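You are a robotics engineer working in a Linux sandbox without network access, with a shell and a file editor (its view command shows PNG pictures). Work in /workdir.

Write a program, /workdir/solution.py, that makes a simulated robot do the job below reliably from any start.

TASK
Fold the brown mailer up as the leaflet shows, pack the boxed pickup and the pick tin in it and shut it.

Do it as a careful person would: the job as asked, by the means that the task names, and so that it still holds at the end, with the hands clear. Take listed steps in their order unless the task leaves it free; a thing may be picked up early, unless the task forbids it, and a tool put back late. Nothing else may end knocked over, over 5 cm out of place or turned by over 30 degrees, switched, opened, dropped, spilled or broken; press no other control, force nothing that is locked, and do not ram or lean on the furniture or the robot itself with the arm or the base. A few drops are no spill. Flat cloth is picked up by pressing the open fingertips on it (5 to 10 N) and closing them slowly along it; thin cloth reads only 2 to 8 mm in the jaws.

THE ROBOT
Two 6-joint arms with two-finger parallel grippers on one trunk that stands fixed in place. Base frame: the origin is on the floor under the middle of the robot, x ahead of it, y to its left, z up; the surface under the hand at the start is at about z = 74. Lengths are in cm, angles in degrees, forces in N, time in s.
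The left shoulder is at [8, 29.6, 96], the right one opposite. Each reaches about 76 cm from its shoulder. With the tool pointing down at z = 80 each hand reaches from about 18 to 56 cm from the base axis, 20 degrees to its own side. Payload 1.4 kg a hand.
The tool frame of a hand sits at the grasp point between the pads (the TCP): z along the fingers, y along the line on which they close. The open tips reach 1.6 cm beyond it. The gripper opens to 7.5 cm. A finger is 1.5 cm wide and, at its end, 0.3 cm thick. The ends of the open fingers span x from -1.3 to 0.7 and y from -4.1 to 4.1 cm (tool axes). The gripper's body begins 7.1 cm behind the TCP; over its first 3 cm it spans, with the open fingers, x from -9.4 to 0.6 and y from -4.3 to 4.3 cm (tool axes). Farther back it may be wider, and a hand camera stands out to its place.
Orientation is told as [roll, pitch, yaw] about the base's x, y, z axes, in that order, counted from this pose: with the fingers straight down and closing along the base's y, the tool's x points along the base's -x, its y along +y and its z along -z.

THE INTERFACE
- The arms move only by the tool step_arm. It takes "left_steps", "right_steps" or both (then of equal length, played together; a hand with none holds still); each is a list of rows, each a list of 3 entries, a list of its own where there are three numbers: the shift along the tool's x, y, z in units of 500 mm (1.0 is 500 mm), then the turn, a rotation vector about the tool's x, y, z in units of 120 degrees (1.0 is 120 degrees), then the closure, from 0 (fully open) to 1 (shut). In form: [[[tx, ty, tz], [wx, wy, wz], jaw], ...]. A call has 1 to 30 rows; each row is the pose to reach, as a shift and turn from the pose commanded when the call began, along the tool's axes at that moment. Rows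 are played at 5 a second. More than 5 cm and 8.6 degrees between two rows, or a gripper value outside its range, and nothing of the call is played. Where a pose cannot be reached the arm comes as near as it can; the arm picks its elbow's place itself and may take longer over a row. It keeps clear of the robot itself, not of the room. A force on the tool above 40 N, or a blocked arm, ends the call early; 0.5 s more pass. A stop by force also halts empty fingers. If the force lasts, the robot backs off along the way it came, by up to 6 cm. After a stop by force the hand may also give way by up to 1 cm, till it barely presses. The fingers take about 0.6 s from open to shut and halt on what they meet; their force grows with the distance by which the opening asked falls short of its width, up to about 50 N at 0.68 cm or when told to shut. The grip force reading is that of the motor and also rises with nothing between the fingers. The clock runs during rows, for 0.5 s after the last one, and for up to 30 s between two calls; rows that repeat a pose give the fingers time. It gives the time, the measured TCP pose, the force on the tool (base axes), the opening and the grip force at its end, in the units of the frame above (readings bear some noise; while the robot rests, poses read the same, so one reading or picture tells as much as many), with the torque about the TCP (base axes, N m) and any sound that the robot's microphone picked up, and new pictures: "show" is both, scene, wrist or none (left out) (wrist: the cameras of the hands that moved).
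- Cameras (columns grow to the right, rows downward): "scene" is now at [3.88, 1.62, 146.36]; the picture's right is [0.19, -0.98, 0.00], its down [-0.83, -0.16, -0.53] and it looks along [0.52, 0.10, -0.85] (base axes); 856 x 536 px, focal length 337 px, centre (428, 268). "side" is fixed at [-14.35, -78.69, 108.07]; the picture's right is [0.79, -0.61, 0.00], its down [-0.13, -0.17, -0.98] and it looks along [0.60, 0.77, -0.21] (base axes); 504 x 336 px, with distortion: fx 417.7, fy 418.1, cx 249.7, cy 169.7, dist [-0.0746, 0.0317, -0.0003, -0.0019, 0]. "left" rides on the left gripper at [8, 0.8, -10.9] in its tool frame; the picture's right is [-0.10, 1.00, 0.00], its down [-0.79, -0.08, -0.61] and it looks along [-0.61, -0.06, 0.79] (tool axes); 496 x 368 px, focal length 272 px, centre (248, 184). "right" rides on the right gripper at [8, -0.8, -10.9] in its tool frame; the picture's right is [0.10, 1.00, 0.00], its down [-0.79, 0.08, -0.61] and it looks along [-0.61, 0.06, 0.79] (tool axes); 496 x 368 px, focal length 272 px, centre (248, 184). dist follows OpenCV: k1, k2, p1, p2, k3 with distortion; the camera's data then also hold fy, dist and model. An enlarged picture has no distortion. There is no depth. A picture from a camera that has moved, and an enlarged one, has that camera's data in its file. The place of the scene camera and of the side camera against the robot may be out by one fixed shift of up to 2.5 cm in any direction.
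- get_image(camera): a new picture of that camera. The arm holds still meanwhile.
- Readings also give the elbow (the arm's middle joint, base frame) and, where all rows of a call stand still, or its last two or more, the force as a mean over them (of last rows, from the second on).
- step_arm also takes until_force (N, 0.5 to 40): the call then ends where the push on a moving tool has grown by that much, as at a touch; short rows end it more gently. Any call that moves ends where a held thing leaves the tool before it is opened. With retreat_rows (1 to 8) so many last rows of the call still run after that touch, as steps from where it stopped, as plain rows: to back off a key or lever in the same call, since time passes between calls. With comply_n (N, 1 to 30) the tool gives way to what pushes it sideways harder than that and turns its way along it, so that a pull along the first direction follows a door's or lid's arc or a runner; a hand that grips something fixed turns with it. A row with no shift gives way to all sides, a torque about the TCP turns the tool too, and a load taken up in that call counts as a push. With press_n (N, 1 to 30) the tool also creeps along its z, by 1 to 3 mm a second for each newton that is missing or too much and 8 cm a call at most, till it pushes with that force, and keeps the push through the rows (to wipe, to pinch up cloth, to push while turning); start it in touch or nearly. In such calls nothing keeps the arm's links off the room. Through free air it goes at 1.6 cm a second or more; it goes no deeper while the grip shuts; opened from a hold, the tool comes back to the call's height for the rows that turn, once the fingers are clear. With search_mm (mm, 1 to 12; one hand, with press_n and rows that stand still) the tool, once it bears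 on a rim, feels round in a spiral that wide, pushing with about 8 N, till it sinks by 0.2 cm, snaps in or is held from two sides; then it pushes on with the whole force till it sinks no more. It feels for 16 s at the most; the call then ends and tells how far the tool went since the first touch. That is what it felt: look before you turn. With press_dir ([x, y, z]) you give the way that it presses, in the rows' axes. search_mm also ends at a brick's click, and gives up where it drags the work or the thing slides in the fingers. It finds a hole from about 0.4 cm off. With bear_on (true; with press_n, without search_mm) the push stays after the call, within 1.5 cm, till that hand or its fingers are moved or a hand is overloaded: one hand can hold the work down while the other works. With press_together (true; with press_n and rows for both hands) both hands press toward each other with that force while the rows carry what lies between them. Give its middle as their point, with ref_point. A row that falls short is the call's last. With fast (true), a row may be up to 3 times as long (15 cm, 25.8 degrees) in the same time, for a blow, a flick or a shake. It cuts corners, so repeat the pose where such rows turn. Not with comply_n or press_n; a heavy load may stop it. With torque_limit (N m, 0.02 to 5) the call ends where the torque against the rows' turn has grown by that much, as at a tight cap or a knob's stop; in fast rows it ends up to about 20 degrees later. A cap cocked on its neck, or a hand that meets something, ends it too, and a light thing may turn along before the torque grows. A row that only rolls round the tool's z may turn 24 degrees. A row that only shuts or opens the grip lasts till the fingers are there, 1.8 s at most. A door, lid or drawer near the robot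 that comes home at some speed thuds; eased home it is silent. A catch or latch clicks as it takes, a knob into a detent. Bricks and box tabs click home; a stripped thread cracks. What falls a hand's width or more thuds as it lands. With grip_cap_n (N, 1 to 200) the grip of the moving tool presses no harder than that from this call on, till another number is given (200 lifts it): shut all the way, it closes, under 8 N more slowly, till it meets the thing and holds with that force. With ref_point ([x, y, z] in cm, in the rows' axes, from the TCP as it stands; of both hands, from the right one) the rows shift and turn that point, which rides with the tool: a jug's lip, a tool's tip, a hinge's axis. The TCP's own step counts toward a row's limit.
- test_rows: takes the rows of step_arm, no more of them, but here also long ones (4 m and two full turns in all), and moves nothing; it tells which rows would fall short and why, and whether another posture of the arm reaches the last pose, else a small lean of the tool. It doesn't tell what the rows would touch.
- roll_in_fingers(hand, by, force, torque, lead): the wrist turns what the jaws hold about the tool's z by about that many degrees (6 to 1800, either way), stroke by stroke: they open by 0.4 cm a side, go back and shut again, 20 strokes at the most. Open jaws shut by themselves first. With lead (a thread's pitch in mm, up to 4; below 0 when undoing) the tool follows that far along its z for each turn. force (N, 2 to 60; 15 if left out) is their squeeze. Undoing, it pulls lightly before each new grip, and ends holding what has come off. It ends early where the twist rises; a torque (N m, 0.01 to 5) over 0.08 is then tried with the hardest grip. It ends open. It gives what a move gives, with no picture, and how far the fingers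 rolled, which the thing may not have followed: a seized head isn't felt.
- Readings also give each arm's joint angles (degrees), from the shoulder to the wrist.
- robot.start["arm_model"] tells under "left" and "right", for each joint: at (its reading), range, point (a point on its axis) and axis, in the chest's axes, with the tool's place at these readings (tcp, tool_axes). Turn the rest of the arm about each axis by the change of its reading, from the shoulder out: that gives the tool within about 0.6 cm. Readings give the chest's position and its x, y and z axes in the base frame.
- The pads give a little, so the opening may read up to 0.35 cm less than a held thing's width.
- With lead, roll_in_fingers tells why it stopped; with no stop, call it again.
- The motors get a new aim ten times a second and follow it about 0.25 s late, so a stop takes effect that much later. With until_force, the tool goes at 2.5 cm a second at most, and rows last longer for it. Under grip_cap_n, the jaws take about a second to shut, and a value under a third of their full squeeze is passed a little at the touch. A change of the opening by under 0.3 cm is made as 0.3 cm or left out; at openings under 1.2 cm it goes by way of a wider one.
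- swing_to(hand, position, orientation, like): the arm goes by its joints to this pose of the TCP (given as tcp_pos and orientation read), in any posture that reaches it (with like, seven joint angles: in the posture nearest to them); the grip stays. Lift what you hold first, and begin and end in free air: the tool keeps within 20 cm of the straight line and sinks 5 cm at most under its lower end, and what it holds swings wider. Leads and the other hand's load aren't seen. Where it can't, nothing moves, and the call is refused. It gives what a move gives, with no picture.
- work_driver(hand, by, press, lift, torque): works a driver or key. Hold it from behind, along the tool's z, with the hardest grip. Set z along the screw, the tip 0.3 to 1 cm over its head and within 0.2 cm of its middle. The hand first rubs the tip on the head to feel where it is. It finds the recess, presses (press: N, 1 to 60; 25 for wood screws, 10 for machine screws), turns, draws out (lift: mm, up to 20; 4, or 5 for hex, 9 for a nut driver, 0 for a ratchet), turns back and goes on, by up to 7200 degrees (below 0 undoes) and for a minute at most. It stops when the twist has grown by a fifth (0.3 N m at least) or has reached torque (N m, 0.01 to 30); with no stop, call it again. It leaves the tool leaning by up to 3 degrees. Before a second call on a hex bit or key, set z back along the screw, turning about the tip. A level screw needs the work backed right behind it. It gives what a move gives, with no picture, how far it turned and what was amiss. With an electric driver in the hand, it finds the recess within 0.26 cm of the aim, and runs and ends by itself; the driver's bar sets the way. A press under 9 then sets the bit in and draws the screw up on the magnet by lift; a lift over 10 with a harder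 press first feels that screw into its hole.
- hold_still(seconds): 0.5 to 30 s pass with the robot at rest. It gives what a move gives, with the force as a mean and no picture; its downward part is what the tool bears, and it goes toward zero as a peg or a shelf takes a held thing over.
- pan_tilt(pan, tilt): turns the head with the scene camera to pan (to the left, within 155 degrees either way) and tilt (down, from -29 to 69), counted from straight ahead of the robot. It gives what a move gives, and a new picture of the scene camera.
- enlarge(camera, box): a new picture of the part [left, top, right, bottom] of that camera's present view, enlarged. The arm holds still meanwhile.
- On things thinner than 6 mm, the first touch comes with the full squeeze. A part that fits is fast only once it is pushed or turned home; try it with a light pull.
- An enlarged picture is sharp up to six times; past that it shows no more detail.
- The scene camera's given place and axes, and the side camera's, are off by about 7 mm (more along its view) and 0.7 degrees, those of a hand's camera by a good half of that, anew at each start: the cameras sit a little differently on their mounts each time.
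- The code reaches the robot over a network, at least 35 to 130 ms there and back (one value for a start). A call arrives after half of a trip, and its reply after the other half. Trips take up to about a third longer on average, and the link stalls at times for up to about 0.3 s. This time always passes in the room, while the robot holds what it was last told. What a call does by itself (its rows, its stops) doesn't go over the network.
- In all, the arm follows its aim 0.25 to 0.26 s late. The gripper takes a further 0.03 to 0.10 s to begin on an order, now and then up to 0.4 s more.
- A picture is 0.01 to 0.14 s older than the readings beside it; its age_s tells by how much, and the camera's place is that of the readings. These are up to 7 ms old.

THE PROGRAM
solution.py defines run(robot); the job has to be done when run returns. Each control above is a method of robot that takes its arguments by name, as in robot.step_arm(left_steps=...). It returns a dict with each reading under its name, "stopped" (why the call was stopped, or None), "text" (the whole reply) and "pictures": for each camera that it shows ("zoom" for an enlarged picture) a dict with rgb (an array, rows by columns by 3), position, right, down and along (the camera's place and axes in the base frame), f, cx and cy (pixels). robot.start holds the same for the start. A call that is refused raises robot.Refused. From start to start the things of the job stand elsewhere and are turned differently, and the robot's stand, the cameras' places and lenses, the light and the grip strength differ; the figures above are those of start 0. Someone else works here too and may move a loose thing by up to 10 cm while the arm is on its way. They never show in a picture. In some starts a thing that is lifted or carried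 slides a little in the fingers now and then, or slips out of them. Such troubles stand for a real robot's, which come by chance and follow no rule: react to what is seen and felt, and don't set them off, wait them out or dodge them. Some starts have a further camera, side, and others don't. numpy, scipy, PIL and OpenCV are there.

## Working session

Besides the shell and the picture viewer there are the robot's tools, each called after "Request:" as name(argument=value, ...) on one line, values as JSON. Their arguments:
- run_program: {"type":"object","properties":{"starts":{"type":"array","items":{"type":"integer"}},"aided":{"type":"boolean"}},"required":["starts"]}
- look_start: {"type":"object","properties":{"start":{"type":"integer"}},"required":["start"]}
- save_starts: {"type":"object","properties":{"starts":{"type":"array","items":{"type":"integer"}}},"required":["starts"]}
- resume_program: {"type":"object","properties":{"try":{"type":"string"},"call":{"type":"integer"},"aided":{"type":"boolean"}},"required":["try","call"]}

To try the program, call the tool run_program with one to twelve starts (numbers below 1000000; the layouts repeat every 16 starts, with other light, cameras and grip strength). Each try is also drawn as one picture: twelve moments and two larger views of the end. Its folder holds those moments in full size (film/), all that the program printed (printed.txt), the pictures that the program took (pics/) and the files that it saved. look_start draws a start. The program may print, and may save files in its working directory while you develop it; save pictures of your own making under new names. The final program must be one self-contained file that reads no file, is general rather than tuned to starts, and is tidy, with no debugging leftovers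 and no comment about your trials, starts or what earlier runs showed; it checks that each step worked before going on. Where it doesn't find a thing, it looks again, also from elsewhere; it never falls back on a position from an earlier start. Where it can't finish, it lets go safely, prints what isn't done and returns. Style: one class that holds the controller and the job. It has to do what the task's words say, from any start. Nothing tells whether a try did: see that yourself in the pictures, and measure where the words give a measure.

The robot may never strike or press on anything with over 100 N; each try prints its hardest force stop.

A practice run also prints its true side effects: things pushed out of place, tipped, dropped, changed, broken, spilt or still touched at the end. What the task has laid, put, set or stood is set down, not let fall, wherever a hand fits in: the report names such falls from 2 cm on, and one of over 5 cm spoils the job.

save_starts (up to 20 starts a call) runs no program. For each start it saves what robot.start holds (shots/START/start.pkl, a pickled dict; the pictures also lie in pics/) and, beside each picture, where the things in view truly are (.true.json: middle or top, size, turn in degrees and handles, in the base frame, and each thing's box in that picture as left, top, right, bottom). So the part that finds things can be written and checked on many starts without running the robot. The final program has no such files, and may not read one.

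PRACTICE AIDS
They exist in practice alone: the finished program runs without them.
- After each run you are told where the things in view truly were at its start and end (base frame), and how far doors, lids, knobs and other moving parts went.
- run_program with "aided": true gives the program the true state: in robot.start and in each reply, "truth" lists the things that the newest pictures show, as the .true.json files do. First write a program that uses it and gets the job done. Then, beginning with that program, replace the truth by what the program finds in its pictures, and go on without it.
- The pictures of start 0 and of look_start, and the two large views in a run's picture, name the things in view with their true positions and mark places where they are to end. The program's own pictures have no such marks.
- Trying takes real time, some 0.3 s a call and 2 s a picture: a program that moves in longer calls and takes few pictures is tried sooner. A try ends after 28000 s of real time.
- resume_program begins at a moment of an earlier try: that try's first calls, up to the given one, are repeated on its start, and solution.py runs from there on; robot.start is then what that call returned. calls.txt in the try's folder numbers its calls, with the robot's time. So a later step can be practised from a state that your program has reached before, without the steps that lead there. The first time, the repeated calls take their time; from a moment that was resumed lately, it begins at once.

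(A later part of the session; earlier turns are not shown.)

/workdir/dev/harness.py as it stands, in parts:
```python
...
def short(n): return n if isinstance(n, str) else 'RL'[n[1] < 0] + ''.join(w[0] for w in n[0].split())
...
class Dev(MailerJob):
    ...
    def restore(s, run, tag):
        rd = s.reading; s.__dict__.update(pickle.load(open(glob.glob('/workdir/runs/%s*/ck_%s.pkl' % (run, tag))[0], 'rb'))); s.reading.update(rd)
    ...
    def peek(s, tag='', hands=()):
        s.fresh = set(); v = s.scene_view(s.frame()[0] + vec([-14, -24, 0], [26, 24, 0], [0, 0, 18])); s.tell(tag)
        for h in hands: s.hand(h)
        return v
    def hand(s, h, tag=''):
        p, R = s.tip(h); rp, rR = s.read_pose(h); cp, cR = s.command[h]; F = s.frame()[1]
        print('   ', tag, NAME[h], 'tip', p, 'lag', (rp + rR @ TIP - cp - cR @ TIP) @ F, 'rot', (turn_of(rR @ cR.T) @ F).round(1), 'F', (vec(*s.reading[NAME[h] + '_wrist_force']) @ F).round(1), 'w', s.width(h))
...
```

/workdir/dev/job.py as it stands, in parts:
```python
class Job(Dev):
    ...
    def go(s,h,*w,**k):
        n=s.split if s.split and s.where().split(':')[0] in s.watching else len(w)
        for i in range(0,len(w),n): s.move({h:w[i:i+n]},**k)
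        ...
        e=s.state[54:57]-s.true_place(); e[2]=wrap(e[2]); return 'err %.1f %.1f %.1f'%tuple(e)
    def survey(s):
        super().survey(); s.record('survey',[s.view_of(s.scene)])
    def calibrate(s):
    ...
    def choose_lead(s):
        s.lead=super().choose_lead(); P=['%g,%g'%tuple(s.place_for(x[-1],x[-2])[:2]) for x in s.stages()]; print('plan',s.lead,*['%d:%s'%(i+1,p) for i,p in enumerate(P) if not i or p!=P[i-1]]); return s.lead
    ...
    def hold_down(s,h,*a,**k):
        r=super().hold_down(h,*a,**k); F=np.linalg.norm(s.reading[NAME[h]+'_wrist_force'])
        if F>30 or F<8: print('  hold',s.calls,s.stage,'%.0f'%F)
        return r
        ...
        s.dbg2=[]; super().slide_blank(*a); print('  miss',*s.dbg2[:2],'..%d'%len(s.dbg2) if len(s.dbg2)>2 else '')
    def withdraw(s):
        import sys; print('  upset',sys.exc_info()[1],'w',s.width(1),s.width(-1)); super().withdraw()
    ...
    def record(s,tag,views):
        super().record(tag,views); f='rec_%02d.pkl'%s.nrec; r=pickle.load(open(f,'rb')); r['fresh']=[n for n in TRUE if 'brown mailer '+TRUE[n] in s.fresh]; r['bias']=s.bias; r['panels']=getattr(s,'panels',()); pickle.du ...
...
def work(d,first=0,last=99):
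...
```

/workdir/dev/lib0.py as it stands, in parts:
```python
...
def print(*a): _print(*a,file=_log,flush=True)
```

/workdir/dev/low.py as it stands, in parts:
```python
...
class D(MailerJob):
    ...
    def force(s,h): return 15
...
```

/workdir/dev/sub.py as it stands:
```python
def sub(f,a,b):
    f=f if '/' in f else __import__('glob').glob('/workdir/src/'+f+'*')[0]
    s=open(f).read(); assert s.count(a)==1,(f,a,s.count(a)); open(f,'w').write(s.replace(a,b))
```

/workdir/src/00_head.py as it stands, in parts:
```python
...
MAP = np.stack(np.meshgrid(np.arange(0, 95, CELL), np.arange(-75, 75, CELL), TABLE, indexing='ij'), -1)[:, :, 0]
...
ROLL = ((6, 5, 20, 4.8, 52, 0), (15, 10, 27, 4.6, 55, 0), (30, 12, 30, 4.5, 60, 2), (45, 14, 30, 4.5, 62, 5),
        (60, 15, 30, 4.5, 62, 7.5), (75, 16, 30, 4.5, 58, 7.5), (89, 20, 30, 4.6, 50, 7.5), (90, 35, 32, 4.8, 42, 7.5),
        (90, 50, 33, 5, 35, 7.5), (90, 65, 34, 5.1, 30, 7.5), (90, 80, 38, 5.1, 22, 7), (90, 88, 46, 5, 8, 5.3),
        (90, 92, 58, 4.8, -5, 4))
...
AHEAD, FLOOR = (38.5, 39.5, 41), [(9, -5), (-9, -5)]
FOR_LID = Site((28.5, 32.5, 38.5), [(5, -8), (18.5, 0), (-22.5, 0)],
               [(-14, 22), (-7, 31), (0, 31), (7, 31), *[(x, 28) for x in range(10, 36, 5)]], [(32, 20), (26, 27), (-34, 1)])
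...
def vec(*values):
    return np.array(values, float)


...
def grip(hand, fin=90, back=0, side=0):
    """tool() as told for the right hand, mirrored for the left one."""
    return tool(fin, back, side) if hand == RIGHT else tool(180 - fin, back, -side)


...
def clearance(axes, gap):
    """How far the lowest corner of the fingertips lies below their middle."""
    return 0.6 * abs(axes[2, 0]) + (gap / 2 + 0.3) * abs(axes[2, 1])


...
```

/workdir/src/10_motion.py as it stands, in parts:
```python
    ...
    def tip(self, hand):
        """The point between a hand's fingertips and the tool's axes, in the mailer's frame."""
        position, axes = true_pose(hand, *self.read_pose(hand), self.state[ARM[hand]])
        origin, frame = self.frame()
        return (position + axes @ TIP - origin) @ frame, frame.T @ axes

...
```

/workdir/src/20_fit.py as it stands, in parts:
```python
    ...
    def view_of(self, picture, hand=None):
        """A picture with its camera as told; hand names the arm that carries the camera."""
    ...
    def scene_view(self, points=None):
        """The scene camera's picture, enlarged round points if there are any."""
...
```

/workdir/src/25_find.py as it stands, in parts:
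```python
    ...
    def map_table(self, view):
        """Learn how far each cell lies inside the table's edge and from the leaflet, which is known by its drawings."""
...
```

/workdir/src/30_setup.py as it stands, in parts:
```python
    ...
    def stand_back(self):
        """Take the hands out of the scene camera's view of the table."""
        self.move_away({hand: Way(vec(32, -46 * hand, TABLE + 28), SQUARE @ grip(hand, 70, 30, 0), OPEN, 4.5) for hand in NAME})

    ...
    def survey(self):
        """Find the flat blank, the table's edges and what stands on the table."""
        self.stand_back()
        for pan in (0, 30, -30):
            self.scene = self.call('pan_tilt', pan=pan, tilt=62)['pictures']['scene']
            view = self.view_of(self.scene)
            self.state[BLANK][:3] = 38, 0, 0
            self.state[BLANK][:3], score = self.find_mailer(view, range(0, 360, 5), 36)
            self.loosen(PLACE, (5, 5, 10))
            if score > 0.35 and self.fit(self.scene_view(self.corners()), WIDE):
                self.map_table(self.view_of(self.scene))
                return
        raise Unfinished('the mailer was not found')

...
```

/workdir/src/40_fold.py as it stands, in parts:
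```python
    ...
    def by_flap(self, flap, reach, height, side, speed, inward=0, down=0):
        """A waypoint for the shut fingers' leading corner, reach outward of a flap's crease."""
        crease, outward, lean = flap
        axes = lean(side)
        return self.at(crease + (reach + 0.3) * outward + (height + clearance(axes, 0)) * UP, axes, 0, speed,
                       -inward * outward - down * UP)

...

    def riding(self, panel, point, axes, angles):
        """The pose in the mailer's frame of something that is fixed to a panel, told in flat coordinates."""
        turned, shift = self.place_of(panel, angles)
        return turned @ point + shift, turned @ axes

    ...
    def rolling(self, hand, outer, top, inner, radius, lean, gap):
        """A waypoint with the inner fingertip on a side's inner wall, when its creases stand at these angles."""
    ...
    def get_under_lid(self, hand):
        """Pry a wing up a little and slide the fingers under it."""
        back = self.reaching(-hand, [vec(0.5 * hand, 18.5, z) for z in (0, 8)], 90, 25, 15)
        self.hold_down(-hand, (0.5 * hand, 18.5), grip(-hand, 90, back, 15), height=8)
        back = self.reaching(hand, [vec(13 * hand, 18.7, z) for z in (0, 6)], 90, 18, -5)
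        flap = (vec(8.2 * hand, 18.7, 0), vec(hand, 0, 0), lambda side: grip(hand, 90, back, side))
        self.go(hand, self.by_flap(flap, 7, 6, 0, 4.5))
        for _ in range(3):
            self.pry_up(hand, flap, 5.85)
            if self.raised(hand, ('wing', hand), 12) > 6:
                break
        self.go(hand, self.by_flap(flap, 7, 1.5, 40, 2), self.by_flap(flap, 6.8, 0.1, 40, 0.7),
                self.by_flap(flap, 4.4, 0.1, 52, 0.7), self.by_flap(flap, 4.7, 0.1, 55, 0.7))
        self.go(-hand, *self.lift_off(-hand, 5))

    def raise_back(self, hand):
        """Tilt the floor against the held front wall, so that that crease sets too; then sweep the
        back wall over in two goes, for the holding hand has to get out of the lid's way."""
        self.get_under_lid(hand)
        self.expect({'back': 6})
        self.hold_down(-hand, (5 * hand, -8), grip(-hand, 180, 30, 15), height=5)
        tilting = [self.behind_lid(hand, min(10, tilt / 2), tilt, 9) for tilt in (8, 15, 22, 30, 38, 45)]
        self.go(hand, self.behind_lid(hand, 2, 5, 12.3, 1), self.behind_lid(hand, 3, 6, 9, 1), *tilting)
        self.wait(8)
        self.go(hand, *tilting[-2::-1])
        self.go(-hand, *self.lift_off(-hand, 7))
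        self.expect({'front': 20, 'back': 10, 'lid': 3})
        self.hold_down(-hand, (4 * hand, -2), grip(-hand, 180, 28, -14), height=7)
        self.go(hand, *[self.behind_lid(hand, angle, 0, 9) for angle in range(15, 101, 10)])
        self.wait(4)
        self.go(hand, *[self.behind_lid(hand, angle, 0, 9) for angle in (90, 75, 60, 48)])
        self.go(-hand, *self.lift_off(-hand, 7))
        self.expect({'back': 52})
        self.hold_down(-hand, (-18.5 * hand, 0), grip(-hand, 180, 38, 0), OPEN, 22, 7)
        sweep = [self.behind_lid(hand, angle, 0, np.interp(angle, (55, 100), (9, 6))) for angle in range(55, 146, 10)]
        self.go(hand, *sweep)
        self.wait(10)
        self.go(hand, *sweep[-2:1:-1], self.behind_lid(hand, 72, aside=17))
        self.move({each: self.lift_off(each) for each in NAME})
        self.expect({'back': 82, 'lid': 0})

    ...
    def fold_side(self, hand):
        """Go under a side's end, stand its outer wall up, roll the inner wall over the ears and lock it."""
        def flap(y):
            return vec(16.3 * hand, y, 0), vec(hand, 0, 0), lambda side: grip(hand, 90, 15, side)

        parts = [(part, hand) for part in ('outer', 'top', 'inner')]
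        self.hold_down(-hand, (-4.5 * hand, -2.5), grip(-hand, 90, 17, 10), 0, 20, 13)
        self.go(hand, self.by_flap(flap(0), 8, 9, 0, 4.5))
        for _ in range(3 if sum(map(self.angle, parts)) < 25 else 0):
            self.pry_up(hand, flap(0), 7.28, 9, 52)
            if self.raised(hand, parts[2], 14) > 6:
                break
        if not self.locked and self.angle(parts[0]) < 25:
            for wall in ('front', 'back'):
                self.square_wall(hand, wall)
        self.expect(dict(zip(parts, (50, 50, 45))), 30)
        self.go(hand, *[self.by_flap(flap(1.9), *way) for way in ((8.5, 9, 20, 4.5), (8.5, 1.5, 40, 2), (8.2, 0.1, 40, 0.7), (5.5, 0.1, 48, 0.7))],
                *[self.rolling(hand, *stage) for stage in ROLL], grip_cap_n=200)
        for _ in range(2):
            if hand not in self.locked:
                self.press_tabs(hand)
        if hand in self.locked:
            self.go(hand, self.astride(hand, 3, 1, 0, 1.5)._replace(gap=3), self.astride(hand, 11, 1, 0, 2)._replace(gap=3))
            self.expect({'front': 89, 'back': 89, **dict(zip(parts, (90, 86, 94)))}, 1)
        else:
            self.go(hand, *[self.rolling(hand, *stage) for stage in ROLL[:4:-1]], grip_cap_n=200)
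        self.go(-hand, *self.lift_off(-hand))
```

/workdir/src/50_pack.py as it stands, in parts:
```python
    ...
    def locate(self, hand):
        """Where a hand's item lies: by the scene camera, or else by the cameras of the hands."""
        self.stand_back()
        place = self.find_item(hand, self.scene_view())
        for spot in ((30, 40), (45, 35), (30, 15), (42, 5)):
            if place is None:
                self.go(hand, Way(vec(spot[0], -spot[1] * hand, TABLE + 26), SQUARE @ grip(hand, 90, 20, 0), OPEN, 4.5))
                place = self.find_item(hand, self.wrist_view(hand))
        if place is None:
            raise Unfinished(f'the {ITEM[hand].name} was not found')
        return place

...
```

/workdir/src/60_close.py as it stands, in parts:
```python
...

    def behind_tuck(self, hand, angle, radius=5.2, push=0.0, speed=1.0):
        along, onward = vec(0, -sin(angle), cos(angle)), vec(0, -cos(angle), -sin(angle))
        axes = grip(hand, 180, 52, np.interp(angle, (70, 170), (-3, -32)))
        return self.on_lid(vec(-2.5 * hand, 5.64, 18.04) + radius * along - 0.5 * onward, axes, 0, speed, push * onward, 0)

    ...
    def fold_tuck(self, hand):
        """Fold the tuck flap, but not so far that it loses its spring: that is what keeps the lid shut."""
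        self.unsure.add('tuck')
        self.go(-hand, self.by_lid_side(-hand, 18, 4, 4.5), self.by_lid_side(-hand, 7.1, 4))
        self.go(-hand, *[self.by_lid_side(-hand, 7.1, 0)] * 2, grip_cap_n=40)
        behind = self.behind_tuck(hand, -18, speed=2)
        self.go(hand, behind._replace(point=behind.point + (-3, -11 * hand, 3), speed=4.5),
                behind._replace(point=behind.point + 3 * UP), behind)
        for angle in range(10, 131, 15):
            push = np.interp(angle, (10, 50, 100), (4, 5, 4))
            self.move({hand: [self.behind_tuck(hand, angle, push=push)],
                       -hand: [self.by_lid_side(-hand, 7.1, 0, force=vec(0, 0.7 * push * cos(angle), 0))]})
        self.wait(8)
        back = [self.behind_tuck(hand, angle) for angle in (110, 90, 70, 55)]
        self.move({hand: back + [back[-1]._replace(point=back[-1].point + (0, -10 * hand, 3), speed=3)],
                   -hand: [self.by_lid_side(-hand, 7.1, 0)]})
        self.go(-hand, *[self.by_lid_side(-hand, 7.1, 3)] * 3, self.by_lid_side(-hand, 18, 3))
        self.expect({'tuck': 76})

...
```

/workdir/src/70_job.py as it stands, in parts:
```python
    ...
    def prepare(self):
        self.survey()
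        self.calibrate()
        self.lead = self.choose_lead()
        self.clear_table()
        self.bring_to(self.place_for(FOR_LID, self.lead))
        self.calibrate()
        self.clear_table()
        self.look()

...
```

```bash
cd /workdir; grep -H "fold_tuck\|shut_lid\|fold_wing" runs/09[5-9]*/log.txt runs/10[0-6]*/log.txt | cut -c6-140
```

```text
098_start4/log.txt:fold_tuckR 421 (40.0 -0.4 -89)  fit [0.9 0.5 0.2]  tuck=78
098_start4/log.txt:fold_wingR 436 (39.9 -0.4 -89)  fit [0.8 0.6 0. ]  Rw=100
098_start4/log.txt:fold_wingL 451 (39.5 -0.4 -89)  fit [0.8 0.6 0.2]  Lw=96/103!
098_start4/log.txt:shut_lidR 462 (39.5 -0.5 -90)    back=92 lid=92 tuck=90 Lw=96/103!
098_start5/log.txt:fold_tuckR 370 (37.7 -0.9 -90)  fit [0.9 0.4 0.2]  tuck=75 Lt=85/81! Li=94/99!
098_start5/log.txt:fold_wingR 385 (37.8 -0.8 -90)  fit [0.8 0.5 0.2]  Rw=106/98! Lt=85/81! Li=94/99!
098_start5/log.txt:fold_wingL 400 (37.8 -0.8 -90)  fit [0.8 0.5 0.3]  Rw=105/98! Lw=110/103! Lt=85/81! Li=94/99!
098_start5/log.txt:shut_lidR 412 (37.8 -0.9 -89)    lid=91 tuck=90 Rw=105/98! Lw=110/103! Lt=85/81! Li=94/99!
100_start0/log.txt:fold_tuckR 371 (40.3 -0.7 -88)    tuck=78
100_start0/log.txt:fold_wingR 386 (40.2 -0.7 -88)    Rw=104/98!
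100_start0/log.txt:fold_wingL 401 (40.0 -0.8 -89)    lid=1 Lw=103
100_start0/log.txt:shut_lidR 413 (40.0 -0.9 -88)    lid=91 tuck=90
100_start3/log.txt:fold_tuckR 405 (39.5 -1.3 -89)  fit [0.9 0.4 0. ]  tuck=80
100_start3/log.txt:fold_wingR 420 (39.5 -1.2 -88)  fit [0.8 0.5 0. ]  Rw=106/98!
100_start3/log.txt:fold_wingL 435 (39.0 -1.4 -89)  fit [0.7 0.5 0. ]  Lw=109/103!
100_start3/log.txt:shut_lidR 447 (38.9 -1.5 -89)    lid=95 tuck=90
100_start8/log.txt:fold_tuckR 436 (40.2 -0.8 -92)    tuck=75
100_start8/log.txt:fold_wingR 451 (40.1 -0.8 -92)  fit [0.8 0.4 0. ]  Rw=104/96!
100_start8/log.txt:fold_wingL 466 (39.9 -0.8 -92)  fit [0.8 0.4 0. ]  lid=-2 Lw=108/103!
100_start8/log.txt:shut_lidR 478 (39.8 -0.9 -92)    lid=91 tuck=90
105_start12/log.txt:fold_tuckR 424 (38.9 -0.7 -89)    tuck=77
105_start12/log.txt:fold_wingR 439 (38.9 -0.5 -88)    Rw=94
105_start12/log.txt:fold_wingL 454 (38.7 -0.5 -89)    Lw=113/101!
105_start12/log.txt:shut_lidR 466 (38.6 -0.6 -89)    back=92 lid=91 tuck=87
105_start6/log.txt:fold_tuckR 452 (38.7 0.2 -89)    tuck=76
105_start6/log.txt:fold_wingR 467 (39.0 0.2 -89)    Rw=99
105_start6/log.txt:fold_wingL 482 (38.8 0.1 -89)  fit [0.8 0.4 0. ]  Lw=111/103!
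105_start6/log.txt:shut_lidR 494 (38.9 0.1 -90)    lid=91 tuck=90
105_start7/log.txt:fold_tuckR 481 (39.0 -0.2 -90)  fit [0.8 0.3 0. ]  tuck=76
105_start7/log.txt:fold_wingR 496 (38.6 -0.2 -89)  fit [0.9 0.3 0. ]  Rw=111/101!
105_start7/log.txt:fold_wingL 511 (38.6 -0.2 -90)    Lw=97
105_start7/log.txt:shut_lidR 523 (38.7 -0.2 -90)    lid=92 tuck=90
106_start10/log.txt:fold_tuckR 427 (40.3 0.9 -84)    tuck=57
106_start10/log.txt:fold_tuckR 462 (40.2 0.0 -87)   
106_start11/log.txt:fold_tuckR 432 (39.2 -0.8 -92)    tuck=75
106_start11/log.txt:fold_wingR 447 (39.3 -0.7 -91)    Rw=97
106_start11/log.txt:fold_wingL 462 (39.3 -0.7 -91)    Lw=109/101!
106_start11/log.txt:shut_lidR 474 (39.2 -0.8 -92)    lid=91 tuck=90
106_start14/log.txt:fold_tuckR 444 (39.7 -0.6 -85)    tuck=59
106_start14/log.txt:fold_tuckR 479 (39.2 -0.5 -87)   
106_start15/log.txt:fold_tuckR 493 (40.5 -0.5 -83)  fit [0.8 0.4 0. ]  tuck=59
106_start15/log.txt:fold_tuckR 528 (40.0 -0.8 -87)  fit [0.8 0.4 0. ] 
```

```bash
cd /workdir; python3 - <<'E'
exec(open('dev/sub.py').read())
sub('60','''    def behind_tuck(self, hand, angle, radius=5.2, push=0.0, speed=1.0):
        along, onward''','''    def behind_tuck(self, hand, angle, push=0.0, speed=1.0):
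        """A waypoint on the tuck flap's outer face. The push draws the fingertips toward its edge, so they aim short."""
        radius = np.interp(angle, (40, 85), (5.2, 4))
        along, onward''')
E
dev/mk r
```

```text
(no output)
```

Request:
resume_program(try="106_start14", call=423, aided=true)

```text
start 14: the program ran to its end; ended at 835 s after 35 calls; force stops 0; side effects: none; picture: runs/108_start14/film.png
truly, at the start (base frame, cm): brown mailer middle [41.6, 1.7, 74.1], turned -106.0 degrees; boxed pickup middle [41.5, 41.3, 75.3], turned 51.0 degrees; brown mailer inside top [42.0, 1.6, 74.3], turned -106.0 degrees; pick tin middle [48.2, -34.8, 74.8], turned 138.0 degrees; brown mailer right wall top middle [37.0, -14.2, 74.1], turned to 0.0 degrees (shut 90.0, open 0.0); brown mailer right inner wall middle [36.0, -17.8, 74.1], turned to 0.0 degrees (shut 90.0, open 0.0); brown mailer right outer wall middle [38.1, -10.6, 74.1], turned to -0.0 degrees (shut 90.0, open 0.0); brown mailer left front ear middle [36.2, 15.2, 74.1], turned to -0.0 degrees (shut 90.0, open 0.0); brown mailer right front ear middle [29.8, -6.9, 74.1], turned to -0.0 degrees (shut 90.0, open 0.0); brown mailer right back ear middle [47.0, -11.9, 74.1], turned to 0.0 degrees (shut 90.0, open 0.0); brown mailer left wall top middle [46.2, 17.6, 74.1], turned to 0.0 degrees (shut 90.0, open 0.0); brown mailer left outer wall middle [45.2, 14.0, 74.1], turned to -0.0 degrees (shut 90.0, open 0.0); brown mailer left inner wall middle [47.2, 21.2, 74.1], turned to 0.0 degrees (shut 90.0, open 0.0); brown mailer front wall middle [32.9, 4.2, 74.1], turned to 0.0 degrees (shut 90.0, open 0.0); brown mailer right lid wing middle [55.9, -13.7, 74.1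], turned to 0.0 degrees (shut 90.0, open 0.0); brown mailer back wall middle [50.4, -0.8, 74.1], turned to -0.0 degrees (shut 90.0, open 0.0)
truly, at the end (base frame, cm): brown mailer middle [39.3, -0.6, 74.1], turned -87.0 degrees; boxed pickup middle [39.1, 2.8, 75.6], turned 4.0 degrees; brown mailer inside top [39.7, -0.5, 74.3], turned -87.0 degrees; pick tin middle [39.0, -4.1, 75.1], turned 144.0 degrees; brown mailer left lid wing middle [44.3, 10.5, 86.5], turned to -0.0 degrees (shut 90.0, open 0.0); brown mailer right lid wing middle [45.5, -11.0, 86.5], turned to -2.4 degrees (shut 90.0, open 0.0); brown mailer right wall top middle [39.8, -9.6, 81.1], turned to 88.6 degrees (shut 90.0, open 0.0); brown mailer left wall top middle [38.8, 8.5, 81.1], turned to 89.0 degrees (shut 90.0, open 0.0); brown mailer right front ear middle [36.6, -9.7, 77.5], turned to 89.5 degrees (shut 90.0, open 0.0); brown mailer right outer wall middle [39.8, -9.9, 77.6], turned to 89.6 degrees (shut 90.0, open 0.0); brown mailer right inner wall middle [39.8, -9.2, 77.7], turned to 90.8 degrees (shut 90.0, open 0.0); brown mailer left outer wall middle [38.8, 8.8, 77.6], turned to 89.6 degrees (shut 90.0, open 0.0); brown mailer left front ear middle [35.7, 8.3, 77.5], turned to 89.5 degrees (shut 90.0, open 0.0); brown mailer right back ear middle [42.9, -9.4, 77.5], turned to 89.5 degrees (shut 90.0, open 0.0); brown mailer left inner wall middle [38.9, 8.1, 77.7], turned to 90.4 degrees (shut 90.0, open 0.0); brown mailer tuck flap middle [41.6, -0.4, 92.4], turned to 81.3 degrees (shut 90.0, open 0.0)
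truly, parts that move: brown mailer right wall top turns from 90 (shut) to 0 (open) degrees: 0 at the start, 0 to 88.6 on the way, 88.6 at the end; brown mailer right inner wall turns from 90 (shut) to 0 (open) degrees: 0 at the start, 0 to 90.8 on the way, 90.8 at the end; brown mailer right outer wall turns from 90 (shut) to 0 (open) degrees: -0 at the start, -0 to 89.6 on the way, 89.6 at the end; brown mailer left front ear turns from 90 (shut) to 0 (open) degrees: -0 at the start, -0 to 89.5 on the way, 89.5 at the end; brown mailer right front ear turns from 90 (shut) to 0 (open) degrees: -0 at the start, -0 to 89.5 on the way, 89.5 at the end; brown mailer right back ear turns from 90 (shut) to 0 (open) degrees: 0 at the start, 0 to 89.5 on the way, 89.5 at the end; brown mailer left wall top turns from 90 (shut) to 0 (open) degrees: 0 at the start, 0 to 89 on the way, 89 at the end; brown mailer left outer wall turns from 90 (shut) to 0 (open) degrees: -0 at the start, -0 to 89.6 on the way, 89.6 at the end
```

```bash
cd /workdir; dev/l 1 | tail -11
```

```text
   435 fold:1480 R [-2.5  3.5 21.5] F [-0.  9.  4.] H [-1. -2. -2.] tuck=20 lid=4 back=90.3 off 0.2 0.0 -6 
   437 fold:1480 R [-2.6  2.9 20.5] F [-1.  8.  6.] H [-1. -0. -1.] tuck=38 lid=4 back=90.4 off 0.2 0.0 -6 
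   439 fold:1480 R [-2.6  2.2 19.4] F [0. 4. 6.] H [-1.  2.  0.] tuck=66 lid=4 back=90.4 off 0.2 0.0 -6 
   441 fold:1480 R [-2.4  1.1 17.8] F [0. 1. 4.] H [-0.  0.  0.] tuck=97 lid=3 back=90.4 off 0.2 0.0 -5 
   443 fold:1480 R [-2.   0.8 16.3] F [-0.  1.  2.] H [-0. -1.  2.] tuck=115 lid=2 back=90.2 off 0.3 0.1 -3 
   445 fold:1480 R [-2.1  1.1 15.2] F [-1.  1.  2.] H [1. 4. 1.] tuck=125 lid=2 back=90.2 off 0.5 0.3 -1 
   447 fold:1480 R [-2.1  1.8 14.5] F [ 0. -1.  2.] H [ 1. -0.  0.] tuck=136 lid=1 back=90.1 off 0.5 0.3 -1 
   449 fold:1482 R [-2.1  1.8 14.5] F [ 1. -1.  1.] H [ 1. -1.  1.] tuck=136 lid=1 back=90.1 off 0.5 0.3 -1 
   451 fold:1484 R [ 7.6  1.4 23.3] F [-1.  4.  0.] H [-0. -0.  0.] tuck=81 lid=1 back=89.9 off 0.6 0.4 0 
   453 fold:1486 L [-18.1   5.8  10.2] F [ 2. -2.  0.] H [ 1.  3. -0.] tuck=81 lid=2 back=89.9 off 0.6 0.4 0 
fold_tuckR 458 (39.3 -0.6 -87)    tuck=79
```

View /workdir/runs/106_start9/film.png

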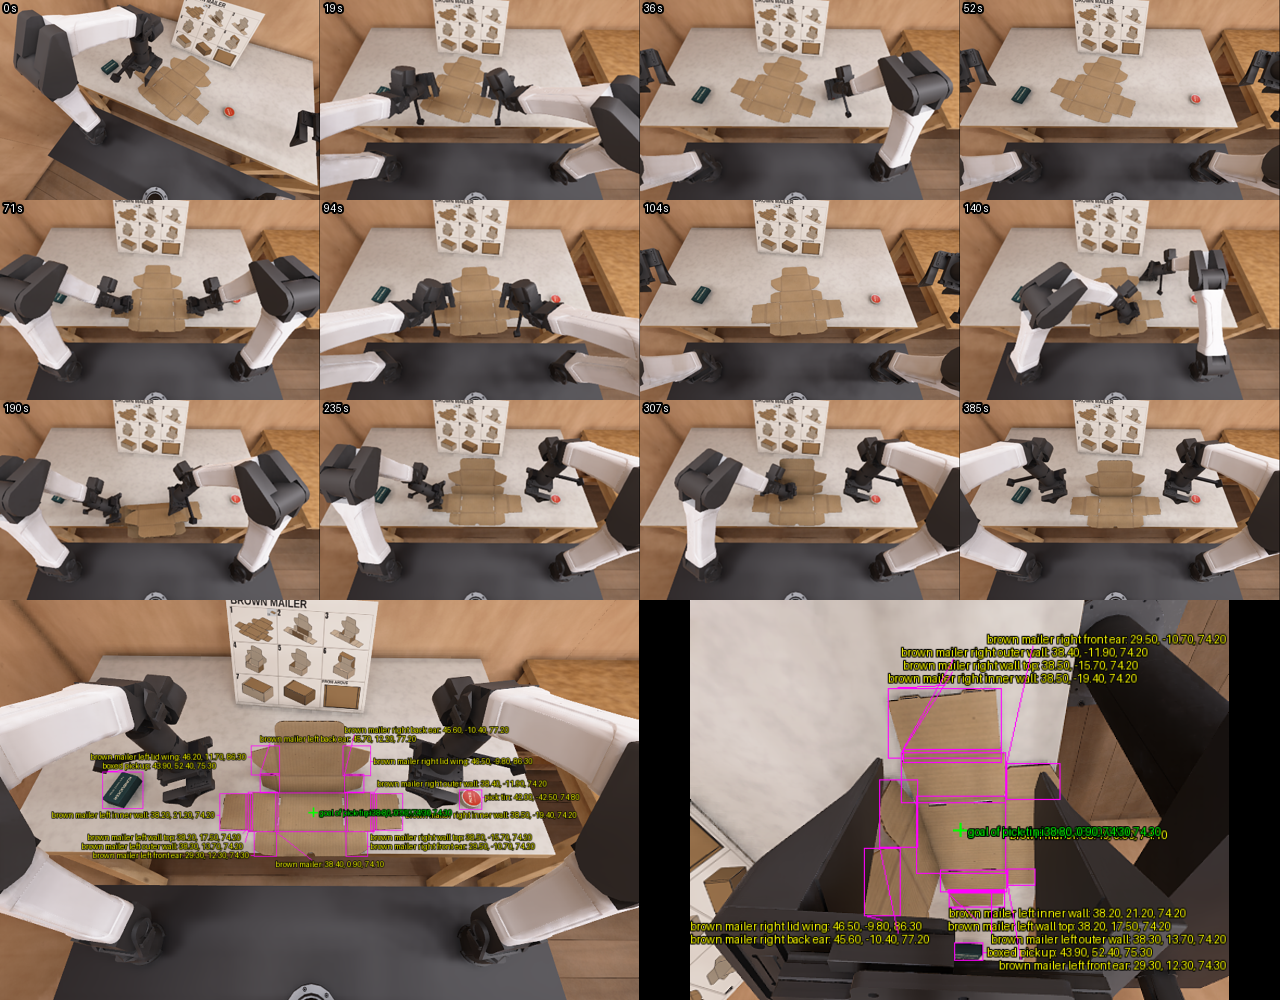

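```bash
cd /workdir; python3 - <<'E'
exec(open('dev/sub.py').read())
sub('60',"for angle in range(10, 131, 15):","for angle in np.linspace(10, 125, 9):")
sub('00',"[(5, -8), (18.5, 0), (-22.5, 0)]","[(5, -9.5), (18.5, 0), (-22.5, 0)]")
sub('40',"self.hold_down(-hand, (5 * hand, -8), grip(-hand, 180, 30, 15), height=5)","self.hold_down(-hand, (5 * hand, -7.1), grip(-hand, 180, 30, 15), 0, 21, 5)")
sub('30','''                self.map_table(self.view_of(self.scene))
''','')
sub('30','"""Find the flat blank, the table\'s edges and what stands on the table."""','"""Find the flat blank."""')
sub('70','''        self.lead = self.choose_lead()
''','''        self.stand_back()
        self.map_table(self.scene_view())
        self.lead = self.choose_lead()
''')
sub('40','''    def riding(''','''    def slip_under(self, hand, flap, length):
        """Feel for the table beside a pried flap, and slide under that just clear of the table, which would grip the fingers."""
        self.go(hand, self.by_flap(flap, length + 1.2, 1.5, 40, 2), self.by_flap(flap, length + 1, 0, 40, 0.7),
                self.by_flap(flap, length + 1, 0, 40, 0.5, 0, 6))
        point, axes = self.tip(hand)
        level = np.clip(point[2] - clearance(axes, 0), -0.7, 0.9) + 0.25
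        self.go(hand, self.by_flap(flap, length + 1, level, 40, 0.5), self.by_flap(flap, length - 1.6, level, 50, 0.7))

    def riding(''')
sub('40','''        self.go(hand, self.by_flap(flap, 7, 1.5, 40, 2), self.by_flap(flap, 6.8, 0.1, 40, 0.7),
                self.by_flap(flap, 4.4, 0.1, 52, 0.7), self.by_flap(flap, 4.7, 0.1, 55, 0.7))
''','''        self.slip_under(hand, flap, 5.85)
        self.go(hand, self.by_flap(flap, 4.7, 0.4, 55, 0.7))
''')
sub('40','''        self.go(hand, *[self.by_flap(flap(1.9), *way) for way in ((8.5, 9, 20, 4.5), (8.5, 1.5, 40, 2), (8.2, 0.1, 40, 0.7), (5.5, 0.1, 48, 0.7))],
                *[self.rolling(hand, *stage) for stage in ROLL], grip_cap_n=200)
''','''        self.go(hand, self.by_flap(flap(1.9), 8.5, 9, 20, 4.5), grip_cap_n=200)
        self.slip_under(hand, flap(1.9), 7.2)
        self.go(hand, *[self.rolling(hand, *stage) for stage in ROLL])
''')
sub('dev/job.py','''    def survey(s):
        super().survey(); s.record('survey',[s.view_of(s.scene)])''','''    def map_table(s,v):
        super().map_table(v); s.record('survey',[v]); print('edge %.1f'%MAP[:,150,0][s.support[:,150]>0].min(),end=' ',) if 0 else print('edge %.1f'%MAP[:,150,0][s.support[:,150]>0].min())''')
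E
cat runs/106_start1/ck_11.txt; cat > dev/r.py <<'E'
def run(robot):
    d=Job(robot); d.restore('106_start1','11'); d.give_up=1; d.watch=['inner','outer']; d.watching=('slip_under','pry_up'); work(d,11,11)
E
dev/mk r
```

```text
CALL 405
```

Request:
resume_program(try="106_start1", call=405, aided=true)

```text
start 1: the program ran to its end; ended at 788 s after 38 calls; force stops 1, the hardest at 40 N; side effects: none; picture: runs/109_start1/film.png
truly, at the start (base frame, cm): brown mailer middle [40.9, 5.4, 74.1], turned 106.0 degrees; boxed pickup middle [60.8, 30.8, 75.3], turned 137.0 degrees; brown mailer inside top [40.5, 5.2, 74.3], turned 106.0 degrees; pick tin middle [42.8, -31.2, 74.8], turned 137.0 degrees; brown mailer left back ear middle [35.6, -8.2, 74.1], turned to 0.0 degrees (shut 90.0, open 0.0); brown mailer left lid wing middle [26.7, -10.1, 74.1], turned to 0.0 degrees (shut 90.0, open 0.0); brown mailer left outer wall middle [44.5, -6.9, 74.1], turned to -0.0 degrees (shut 90.0, open 0.0); brown mailer back wall middle [32.2, 2.8, 74.1], turned to -0.0 degrees (shut 90.0, open 0.0); brown mailer lid middle [23.6, 0.2, 74.1], turned to -0.0 degrees (shut 90.0, open 0.0); brown mailer left wall top middle [45.6, -10.6, 74.1], turned to 0.0 degrees (shut 90.0, open 0.0); brown mailer left inner wall middle [46.6, -14.1, 74.1], turned to 0.0 degrees (shut 90.0, open 0.0); brown mailer tuck flap middle [15.4, -2.2, 74.1], turned to -0.0 degrees (shut 90.0, open 0.0); brown mailer left front ear middle [52.8, -3.2, 74.1], turned to -0.0 degrees (shut 90.0, open 0.0); brown mailer right lid wing middle [20.6, 10.6, 74.1], turned to -0.0 degrees (shut 90.0, open 0.0); brown mailer right back ear middle [29.0, 13.9, 74.1],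 turned to -0.0 degrees (shut 90.0, open 0.0); brown mailer front wall middle [49.6, 7.9, 74.1], turned to 0.0 degrees (shut 90.0, open 0.0)
truly, at the end (base frame, cm): brown mailer middle [38.8, 0.4, 74.1], turned -90.0 degrees; boxed pickup middle [60.8, 30.8, 75.3], turned 137.0 degrees; brown mailer inside top [39.2, 0.4, 74.3], turned -90.0 degrees; pick tin middle [47.5, -45.0, 74.8], turned 120.0 degrees; brown mailer right inner wall middle [38.9, -19.8, 75.0], turned to 11.6 degrees (shut 90.0, open 0.0); brown mailer left lid wing middle [44.8, 11.2, 86.5], turned to -2.0 degrees (shut 90.0, open 0.0); brown mailer right lid wing middle [44.9, -10.3, 86.5], turned to -0.3 degrees (shut 90.0, open 0.0); brown mailer right wall top middle [38.9, -16.2, 74.2], turned to 2.1 degrees (shut 90.0, open 0.0); brown mailer left wall top middle [38.7, 9.4, 81.1], turned to 89.9 degrees (shut 90.0, open 0.0); brown mailer right outer wall middle [38.9, -12.4, 74.2], turned to 0.0 degrees (shut 90.0, open 0.0); brown mailer left outer wall middle [38.7, 9.8, 77.6], turned to 89.6 degrees (shut 90.0, open 0.0); brown mailer left front ear middle [35.5, 9.4, 77.5], turned to 89.5 degrees (shut 90.0, open 0.0); brown mailer right front ear middle [35.6, -8.5, 77.5], turned to 92.4 degrees (shut 90.0, open 0.0); brown mailer left inner wall middle [38.7, 9.1, 77.7], turned to 89.5 degrees (shut 90.0, open 0.0); brown mailer left back ear middle [42.0, 9.5, 77.5], turned to 89.5 degrees (shut 90.0, open 0.0); brown mailer right back ear middle [42.1, -8.5, 77.5], turned to 90.3 degrees (shut 90.0, open 0.0)
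truly, parts that move: brown mailer left back ear turns from 90 (shut) to 0 (open) degrees: 0 at the start, -47.8 to 159.2 on the way, 89.5 at the end; brown mailer left lid wing turns from 90 (shut) to 0 (open) degrees: 0 at the start, -23.1 to 32.8 on the way, -2 at the end; brown mailer left outer wall turns from 90 (shut) to 0 (open) degrees: -0 at the start, -0 to 90.4 on the way, 89.6 at the end; brown mailer back wall turns from 90 (shut) to 0 (open) degrees: -0 at the start, -0.2 to 153.2 on the way, 88.3 at the end; brown mailer lid turns from 90 (shut) to 0 (open) degrees: -0 at the start, -0.8 to 17 on the way, 0.1 at the end; brown mailer left wall top turns from 90 (shut) to 0 (open) degrees: 0 at the start, 0 to 99.4 on the way, 89.9 at the end; brown mailer left inner wall turns from 90 (shut) to 0 (open) degrees: 0 at the start, 0 to 100.6 on the way, 89.5 at the end; brown mailer tuck flap turns from 90 (shut) to 0 (open) degrees: -0 at the start, -0.3 to -0 on the way, -0.3 at the end
```

```bash
cd /workdir; dev/l 1 | tail -21
```

```text
== runs/109_start1
slide_box 419 (38.8 0.3 -90)   
   425 pry_:1035 R [24.4 -1.1  0.1] F [ 9. -5. 11.] w 0.0 Ri=0 Ro=0  
   427 pry_:1039 R [21.4 -0.8  5.1] F [ 7. -0.  1.] w 0.0 Ri=30 Ro=-0  
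   429 pry_:1040 R [25.6 -0.3  5.7] F [-1.  1. -0.] w 0.0 Ri=11 Ro=0  
  pried Ri 13/11
   434 slip:1044 R [25.2  1.5  0.1] F [ 4. -1. 12.] w 0.0 Ri=11 Ro=0 off -0.1 -0.3 1 
  STOP 435 slip_under:1048 stopped in row 7 (right hand): the force on the tool passed its limit 
   436 slip:1048 R [23.8  1.7  0.5] F [-1. -2.  2.] w 0.0 Ri=12 Ro=0 off -0.1 -0.3 1 
  upset stopped in row 7 (right hand): the force on the tool passed its limit at 40 N (the readings are from after the stop); the commanded pose is now the measured one w 0.0 0.0
fold_sideR 443 (38.8 0.4 -90)    Ri=14
NOT DONE the right side is not locked
```

```bash
cd /workdir; ls runs/109_start1/ | grep ck_; cat > dev/r.py <<'E'
def run(robot):
    d=Job(robot); d.restore('109_start1','c434'); d.side=hand=1
    flap=vec(16.3 * hand, 1.9, 0), vec(hand, 0, 0), lambda side: grip(hand, 90, 15, side)
    def st(*a):
        d.go(hand,d.by_flap(flap,*a)); print(a,end=' ') if 0 else None; d.hand(hand,str(a[:3]))
    for h in (0,.2,.4,.6,.8): st(8.2,h,40,.5)
    for r,l in ((7.6,42),(7,45),(6.4,48),(5.8,50),(5.4,50)): st(r,.6,l,.7)
    d.peek('end')
E
dev/mk r
```

```text
ck_11.pkl
ck_11.txt
ck_c425.pkl
ck_c427.pkl
ck_c429.pkl
ck_c434.pkl
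ck_c436.pkl
```

Request:
resume_program(try="109_start1", call=434, aided=true)

```text
start 1: the program ran to its end; ended at 786 s after 11 calls; force stops 0; side effects: spares box is still touched; spares box right inner is still touched; picture: runs/110_start1/film.png
truly, at the start (base frame, cm): brown mailer middle [40.9, 5.4, 74.1], turned 106.0 degrees; boxed pickup middle [60.8, 30.8, 75.3], turned 137.0 degrees; brown mailer inside top [40.5, 5.2, 74.3], turned 106.0 degrees; pick tin middle [42.8, -31.2, 74.8], turned 137.0 degrees; brown mailer left back ear middle [35.6, -8.2, 74.1], turned to 0.0 degrees (shut 90.0, open 0.0); brown mailer left lid wing middle [26.7, -10.1, 74.1], turned to 0.0 degrees (shut 90.0, open 0.0); brown mailer left outer wall middle [44.5, -6.9, 74.1], turned to -0.0 degrees (shut 90.0, open 0.0); brown mailer back wall middle [32.2, 2.8, 74.1], turned to -0.0 degrees (shut 90.0, open 0.0); brown mailer lid middle [23.6, 0.2, 74.1], turned to -0.0 degrees (shut 90.0, open 0.0); brown mailer left wall top middle [45.6, -10.6, 74.1], turned to 0.0 degrees (shut 90.0, open 0.0); brown mailer left inner wall middle [46.6, -14.1, 74.1], turned to 0.0 degrees (shut 90.0, open 0.0); brown mailer tuck flap middle [15.4, -2.2, 74.1], turned to -0.0 degrees (shut 90.0, open 0.0); brown mailer left front ear middle [52.8, -3.2, 74.1], turned to -0.0 degrees (shut 90.0, open 0.0); brown mailer right lid wing middle [20.6, 10.6, 74.1], turned to -0.0 degrees (shut 90.0, open 0.0); brown mailer right back ear middle [29.0, 13.9, 74.1], turned to -0.0 degrees (shut 90.0, open 0.0); brown mailer front wall middle [49.6, 7.9, 74.1], turned to 0.0 degrees (shut 90.0, open 0.0)
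truly, at the end (base frame, cm): brown mailer middle [38.8, 0.4, 74.1], turned -90.0 degrees; boxed pickup middle [60.8, 30.8, 75.3], turned 137.0 degrees; brown mailer inside top [39.2, 0.4, 74.3], turned -90.0 degrees; pick tin middle [47.5, -45.0, 74.8], turned 120.0 degrees; brown mailer right inner wall middle [38.9, -19.8, 75.0], turned to 11.4 degrees (shut 90.0, open 0.0); brown mailer left front ear middle [35.6, 9.4, 77.5], turned to 89.5 degrees (shut 90.0, open 0.0); brown mailer left inner wall middle [38.8, 9.0, 77.7], turned to 89.5 degrees (shut 90.0, open 0.0); brown mailer left outer wall middle [38.8, 9.7, 77.6], turned to 89.6 degrees (shut 90.0, open 0.0); brown mailer front wall middle [33.1, 0.4, 77.6], turned to 88.3 degrees (shut 90.0, open 0.0); brown mailer left wall top middle [38.8, 9.4, 81.1], turned to 89.9 degrees (shut 90.0, open 0.0); brown mailer left back ear middle [42.0, 9.4, 77.5], turned to 89.5 degrees (shut 90.0, open 0.0); brown mailer right wall top middle [38.9, -16.2, 74.2], turned to 2.1 degrees (shut 90.0, open 0.0); brown mailer back wall middle [44.6, 0.4, 77.6], turned to 88.3 degrees (shut 90.0, open 0.0); brown mailer right outer wall middle [38.9, -12.4, 74.1], turned to -0.0 degrees (shut 90.0, open 0.0); brown mailer right front ear middle [35.6, -8.5, 77.5], turned to 92.4 degrees (shut 90.0, open 0.0); brown mailer lid middle [44.8, 0.4, 86.5], turned to 0.1 degrees (shut 90.0, open 0.0)
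truly, parts that move: brown mailer left back ear turns from 90 (shut) to 0 (open) degrees: 0 at the start, 0 to 89.5 on the way, 89.5 at the end; brown mailer left lid wing turns from 90 (shut) to 0 (open) degrees: 0 at the start, -2 to 0 on the way, -2 at the end; brown mailer left outer wall turns from 90 (shut) to 0 (open) degrees: -0 at the start, -0 to 89.6 on the way, 89.6 at the end; brown mailer back wall turns from 90 (shut) to 0 (open) degrees: -0 at the start, -0 to 88.3 on the way, 88.3 at the end; brown mailer lid turns from 90 (shut) to 0 (open) degrees: -0 at the start, -0.3 to 0.1 on the way, 0.1 at the end; brown mailer left wall top turns from 90 (shut) to 0 (open) degrees: 0 at the start, 0 to 89.9 on the way, 89.9 at the end; brown mailer left inner wall turns from 90 (shut) to 0 (open) degrees: 0 at the start, 0 to 89.5 on the way, 89.5 at the end; brown mailer tuck flap turns from 90 (shut) to 0 (open) degrees: -0 at the start, -0 to -0 on the way, -0 at the end
```

```bash
cd /workdir; dev/l 1 | tail -21
```

```text
== runs/110_start1
    (8.2, 0, 40) right tip [25.09  1.54  0.29] lag [ 0.29 -0.36 -0.02] rot [-0.4 -0.3 -0.2] F [ 4.1 -0.5  4. ] w 0.0
    (8.2, 0.2, 40) right tip [25.1   1.56  0.34] lag [ 0.3  -0.33 -0.18] rot [-0.4 -0.4 -0.2] F [2.6 0.7 1.8] w 0.0
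    (8.2, 0.4, 40) right tip [25.04  1.51  0.43] lag [ 0.24 -0.39 -0.29] rot [-0.4 -0.4 -0.1] F [ 0.3  1.9 -1.8] w 0.0
    (8.2, 0.6, 40) right tip [24.98  1.55  0.61] lag [ 0.19 -0.35 -0.31] rot [-0.3 -0.5 -0. ] F [ 0.7  0.6 -1.3] w 0.0
    (8.2, 0.8, 40) right tip [25.02  1.54  0.84] lag [ 0.23 -0.36 -0.27] rot [-0.3 -0.5 -0. ] F [-0.3  0.8 -2.8] w 0.0
    (7.6, 0.6, 42) right tip [24.58  1.55  0.67] lag [ 0.38 -0.35 -0.25] rot [-0.7 -1.4  0.1] F [ 0.6 -1.   1.1] w 0.0
    (7, 0.6, 45) right tip [23.96  1.39  0.65] lag [ 0.36 -0.52 -0.27] rot [-0.8 -1.3  0.4] F [-0.9 -2.   2.4] w 0.0
    (6.4, 0.6, 48) right tip [23.36  1.47  0.6 ] lag [ 0.36 -0.43 -0.33] rot [-0.9 -1.5  0.3] F [-1.6 -2.3  1. ] w 0.0
    (5.8, 0.6, 50) right tip [22.85  1.53  0.5 ] lag [ 0.45 -0.37 -0.43] rot [-0.7 -1.7  0.2] F [ 1.3 -1.6  2. ] w 0.0
    (5.4, 0.6, 50) right tip [22.57  1.58  0.45] lag [ 0.56 -0.32 -0.49] rot [-0.6 -1.7  0.1] F [2.3 0.6 1.9] w 0.0
end        t=786 [38.8, 0.4, 74.1] -90.0 0 front=88 back=88 Rfe=92 Rbe?=90 Rt=2 Ri=11 Lfe=90 Lbe=90 Lw?=-2 Lo=90 Lt=90 Li=90
```

```bash
cd /workdir; python3 - <<'E'
exec(open('dev/sub.py').read())
sub('40','''        level = np.clip(point[2] - clearance(axes, 0), -0.7, 0.9) + 0.25
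        self.go(hand, self.by_flap(flap, length + 1, level, 40, 0.5), self.by_flap(flap, length - 1.6, level, 50, 0.7))
''','''        wanted = point[2] + 0.47
        height = wanted - clearance(axes, 0)
        self.go(hand, self.by_flap(flap, length + 1, height, 40, 0.5))
        height += wanted - self.tip(hand)[0][2]
        self.go(hand, self.by_flap(flap, length + 0.7, height, 40, 0.5), self.by_flap(flap, length - 1.6, height + 0.35, 52, 0.7))
''')
sub('40','''        self.go(hand, self.by_flap(flap, 4.7, 0.4, 55, 0.7))
''','')
sub('dev/job.py',"    def withdraw(s):","""    def slip_under(s,h,*a):
        super().slip_under(h,*a); F=s.force(h)
        if F>9: print('  under',s.calls,'F%.0f'%F,s.tip(h)[0].round(1))
    def withdraw(s):""")
E
dev/mk full
```

```text
(no output)
```

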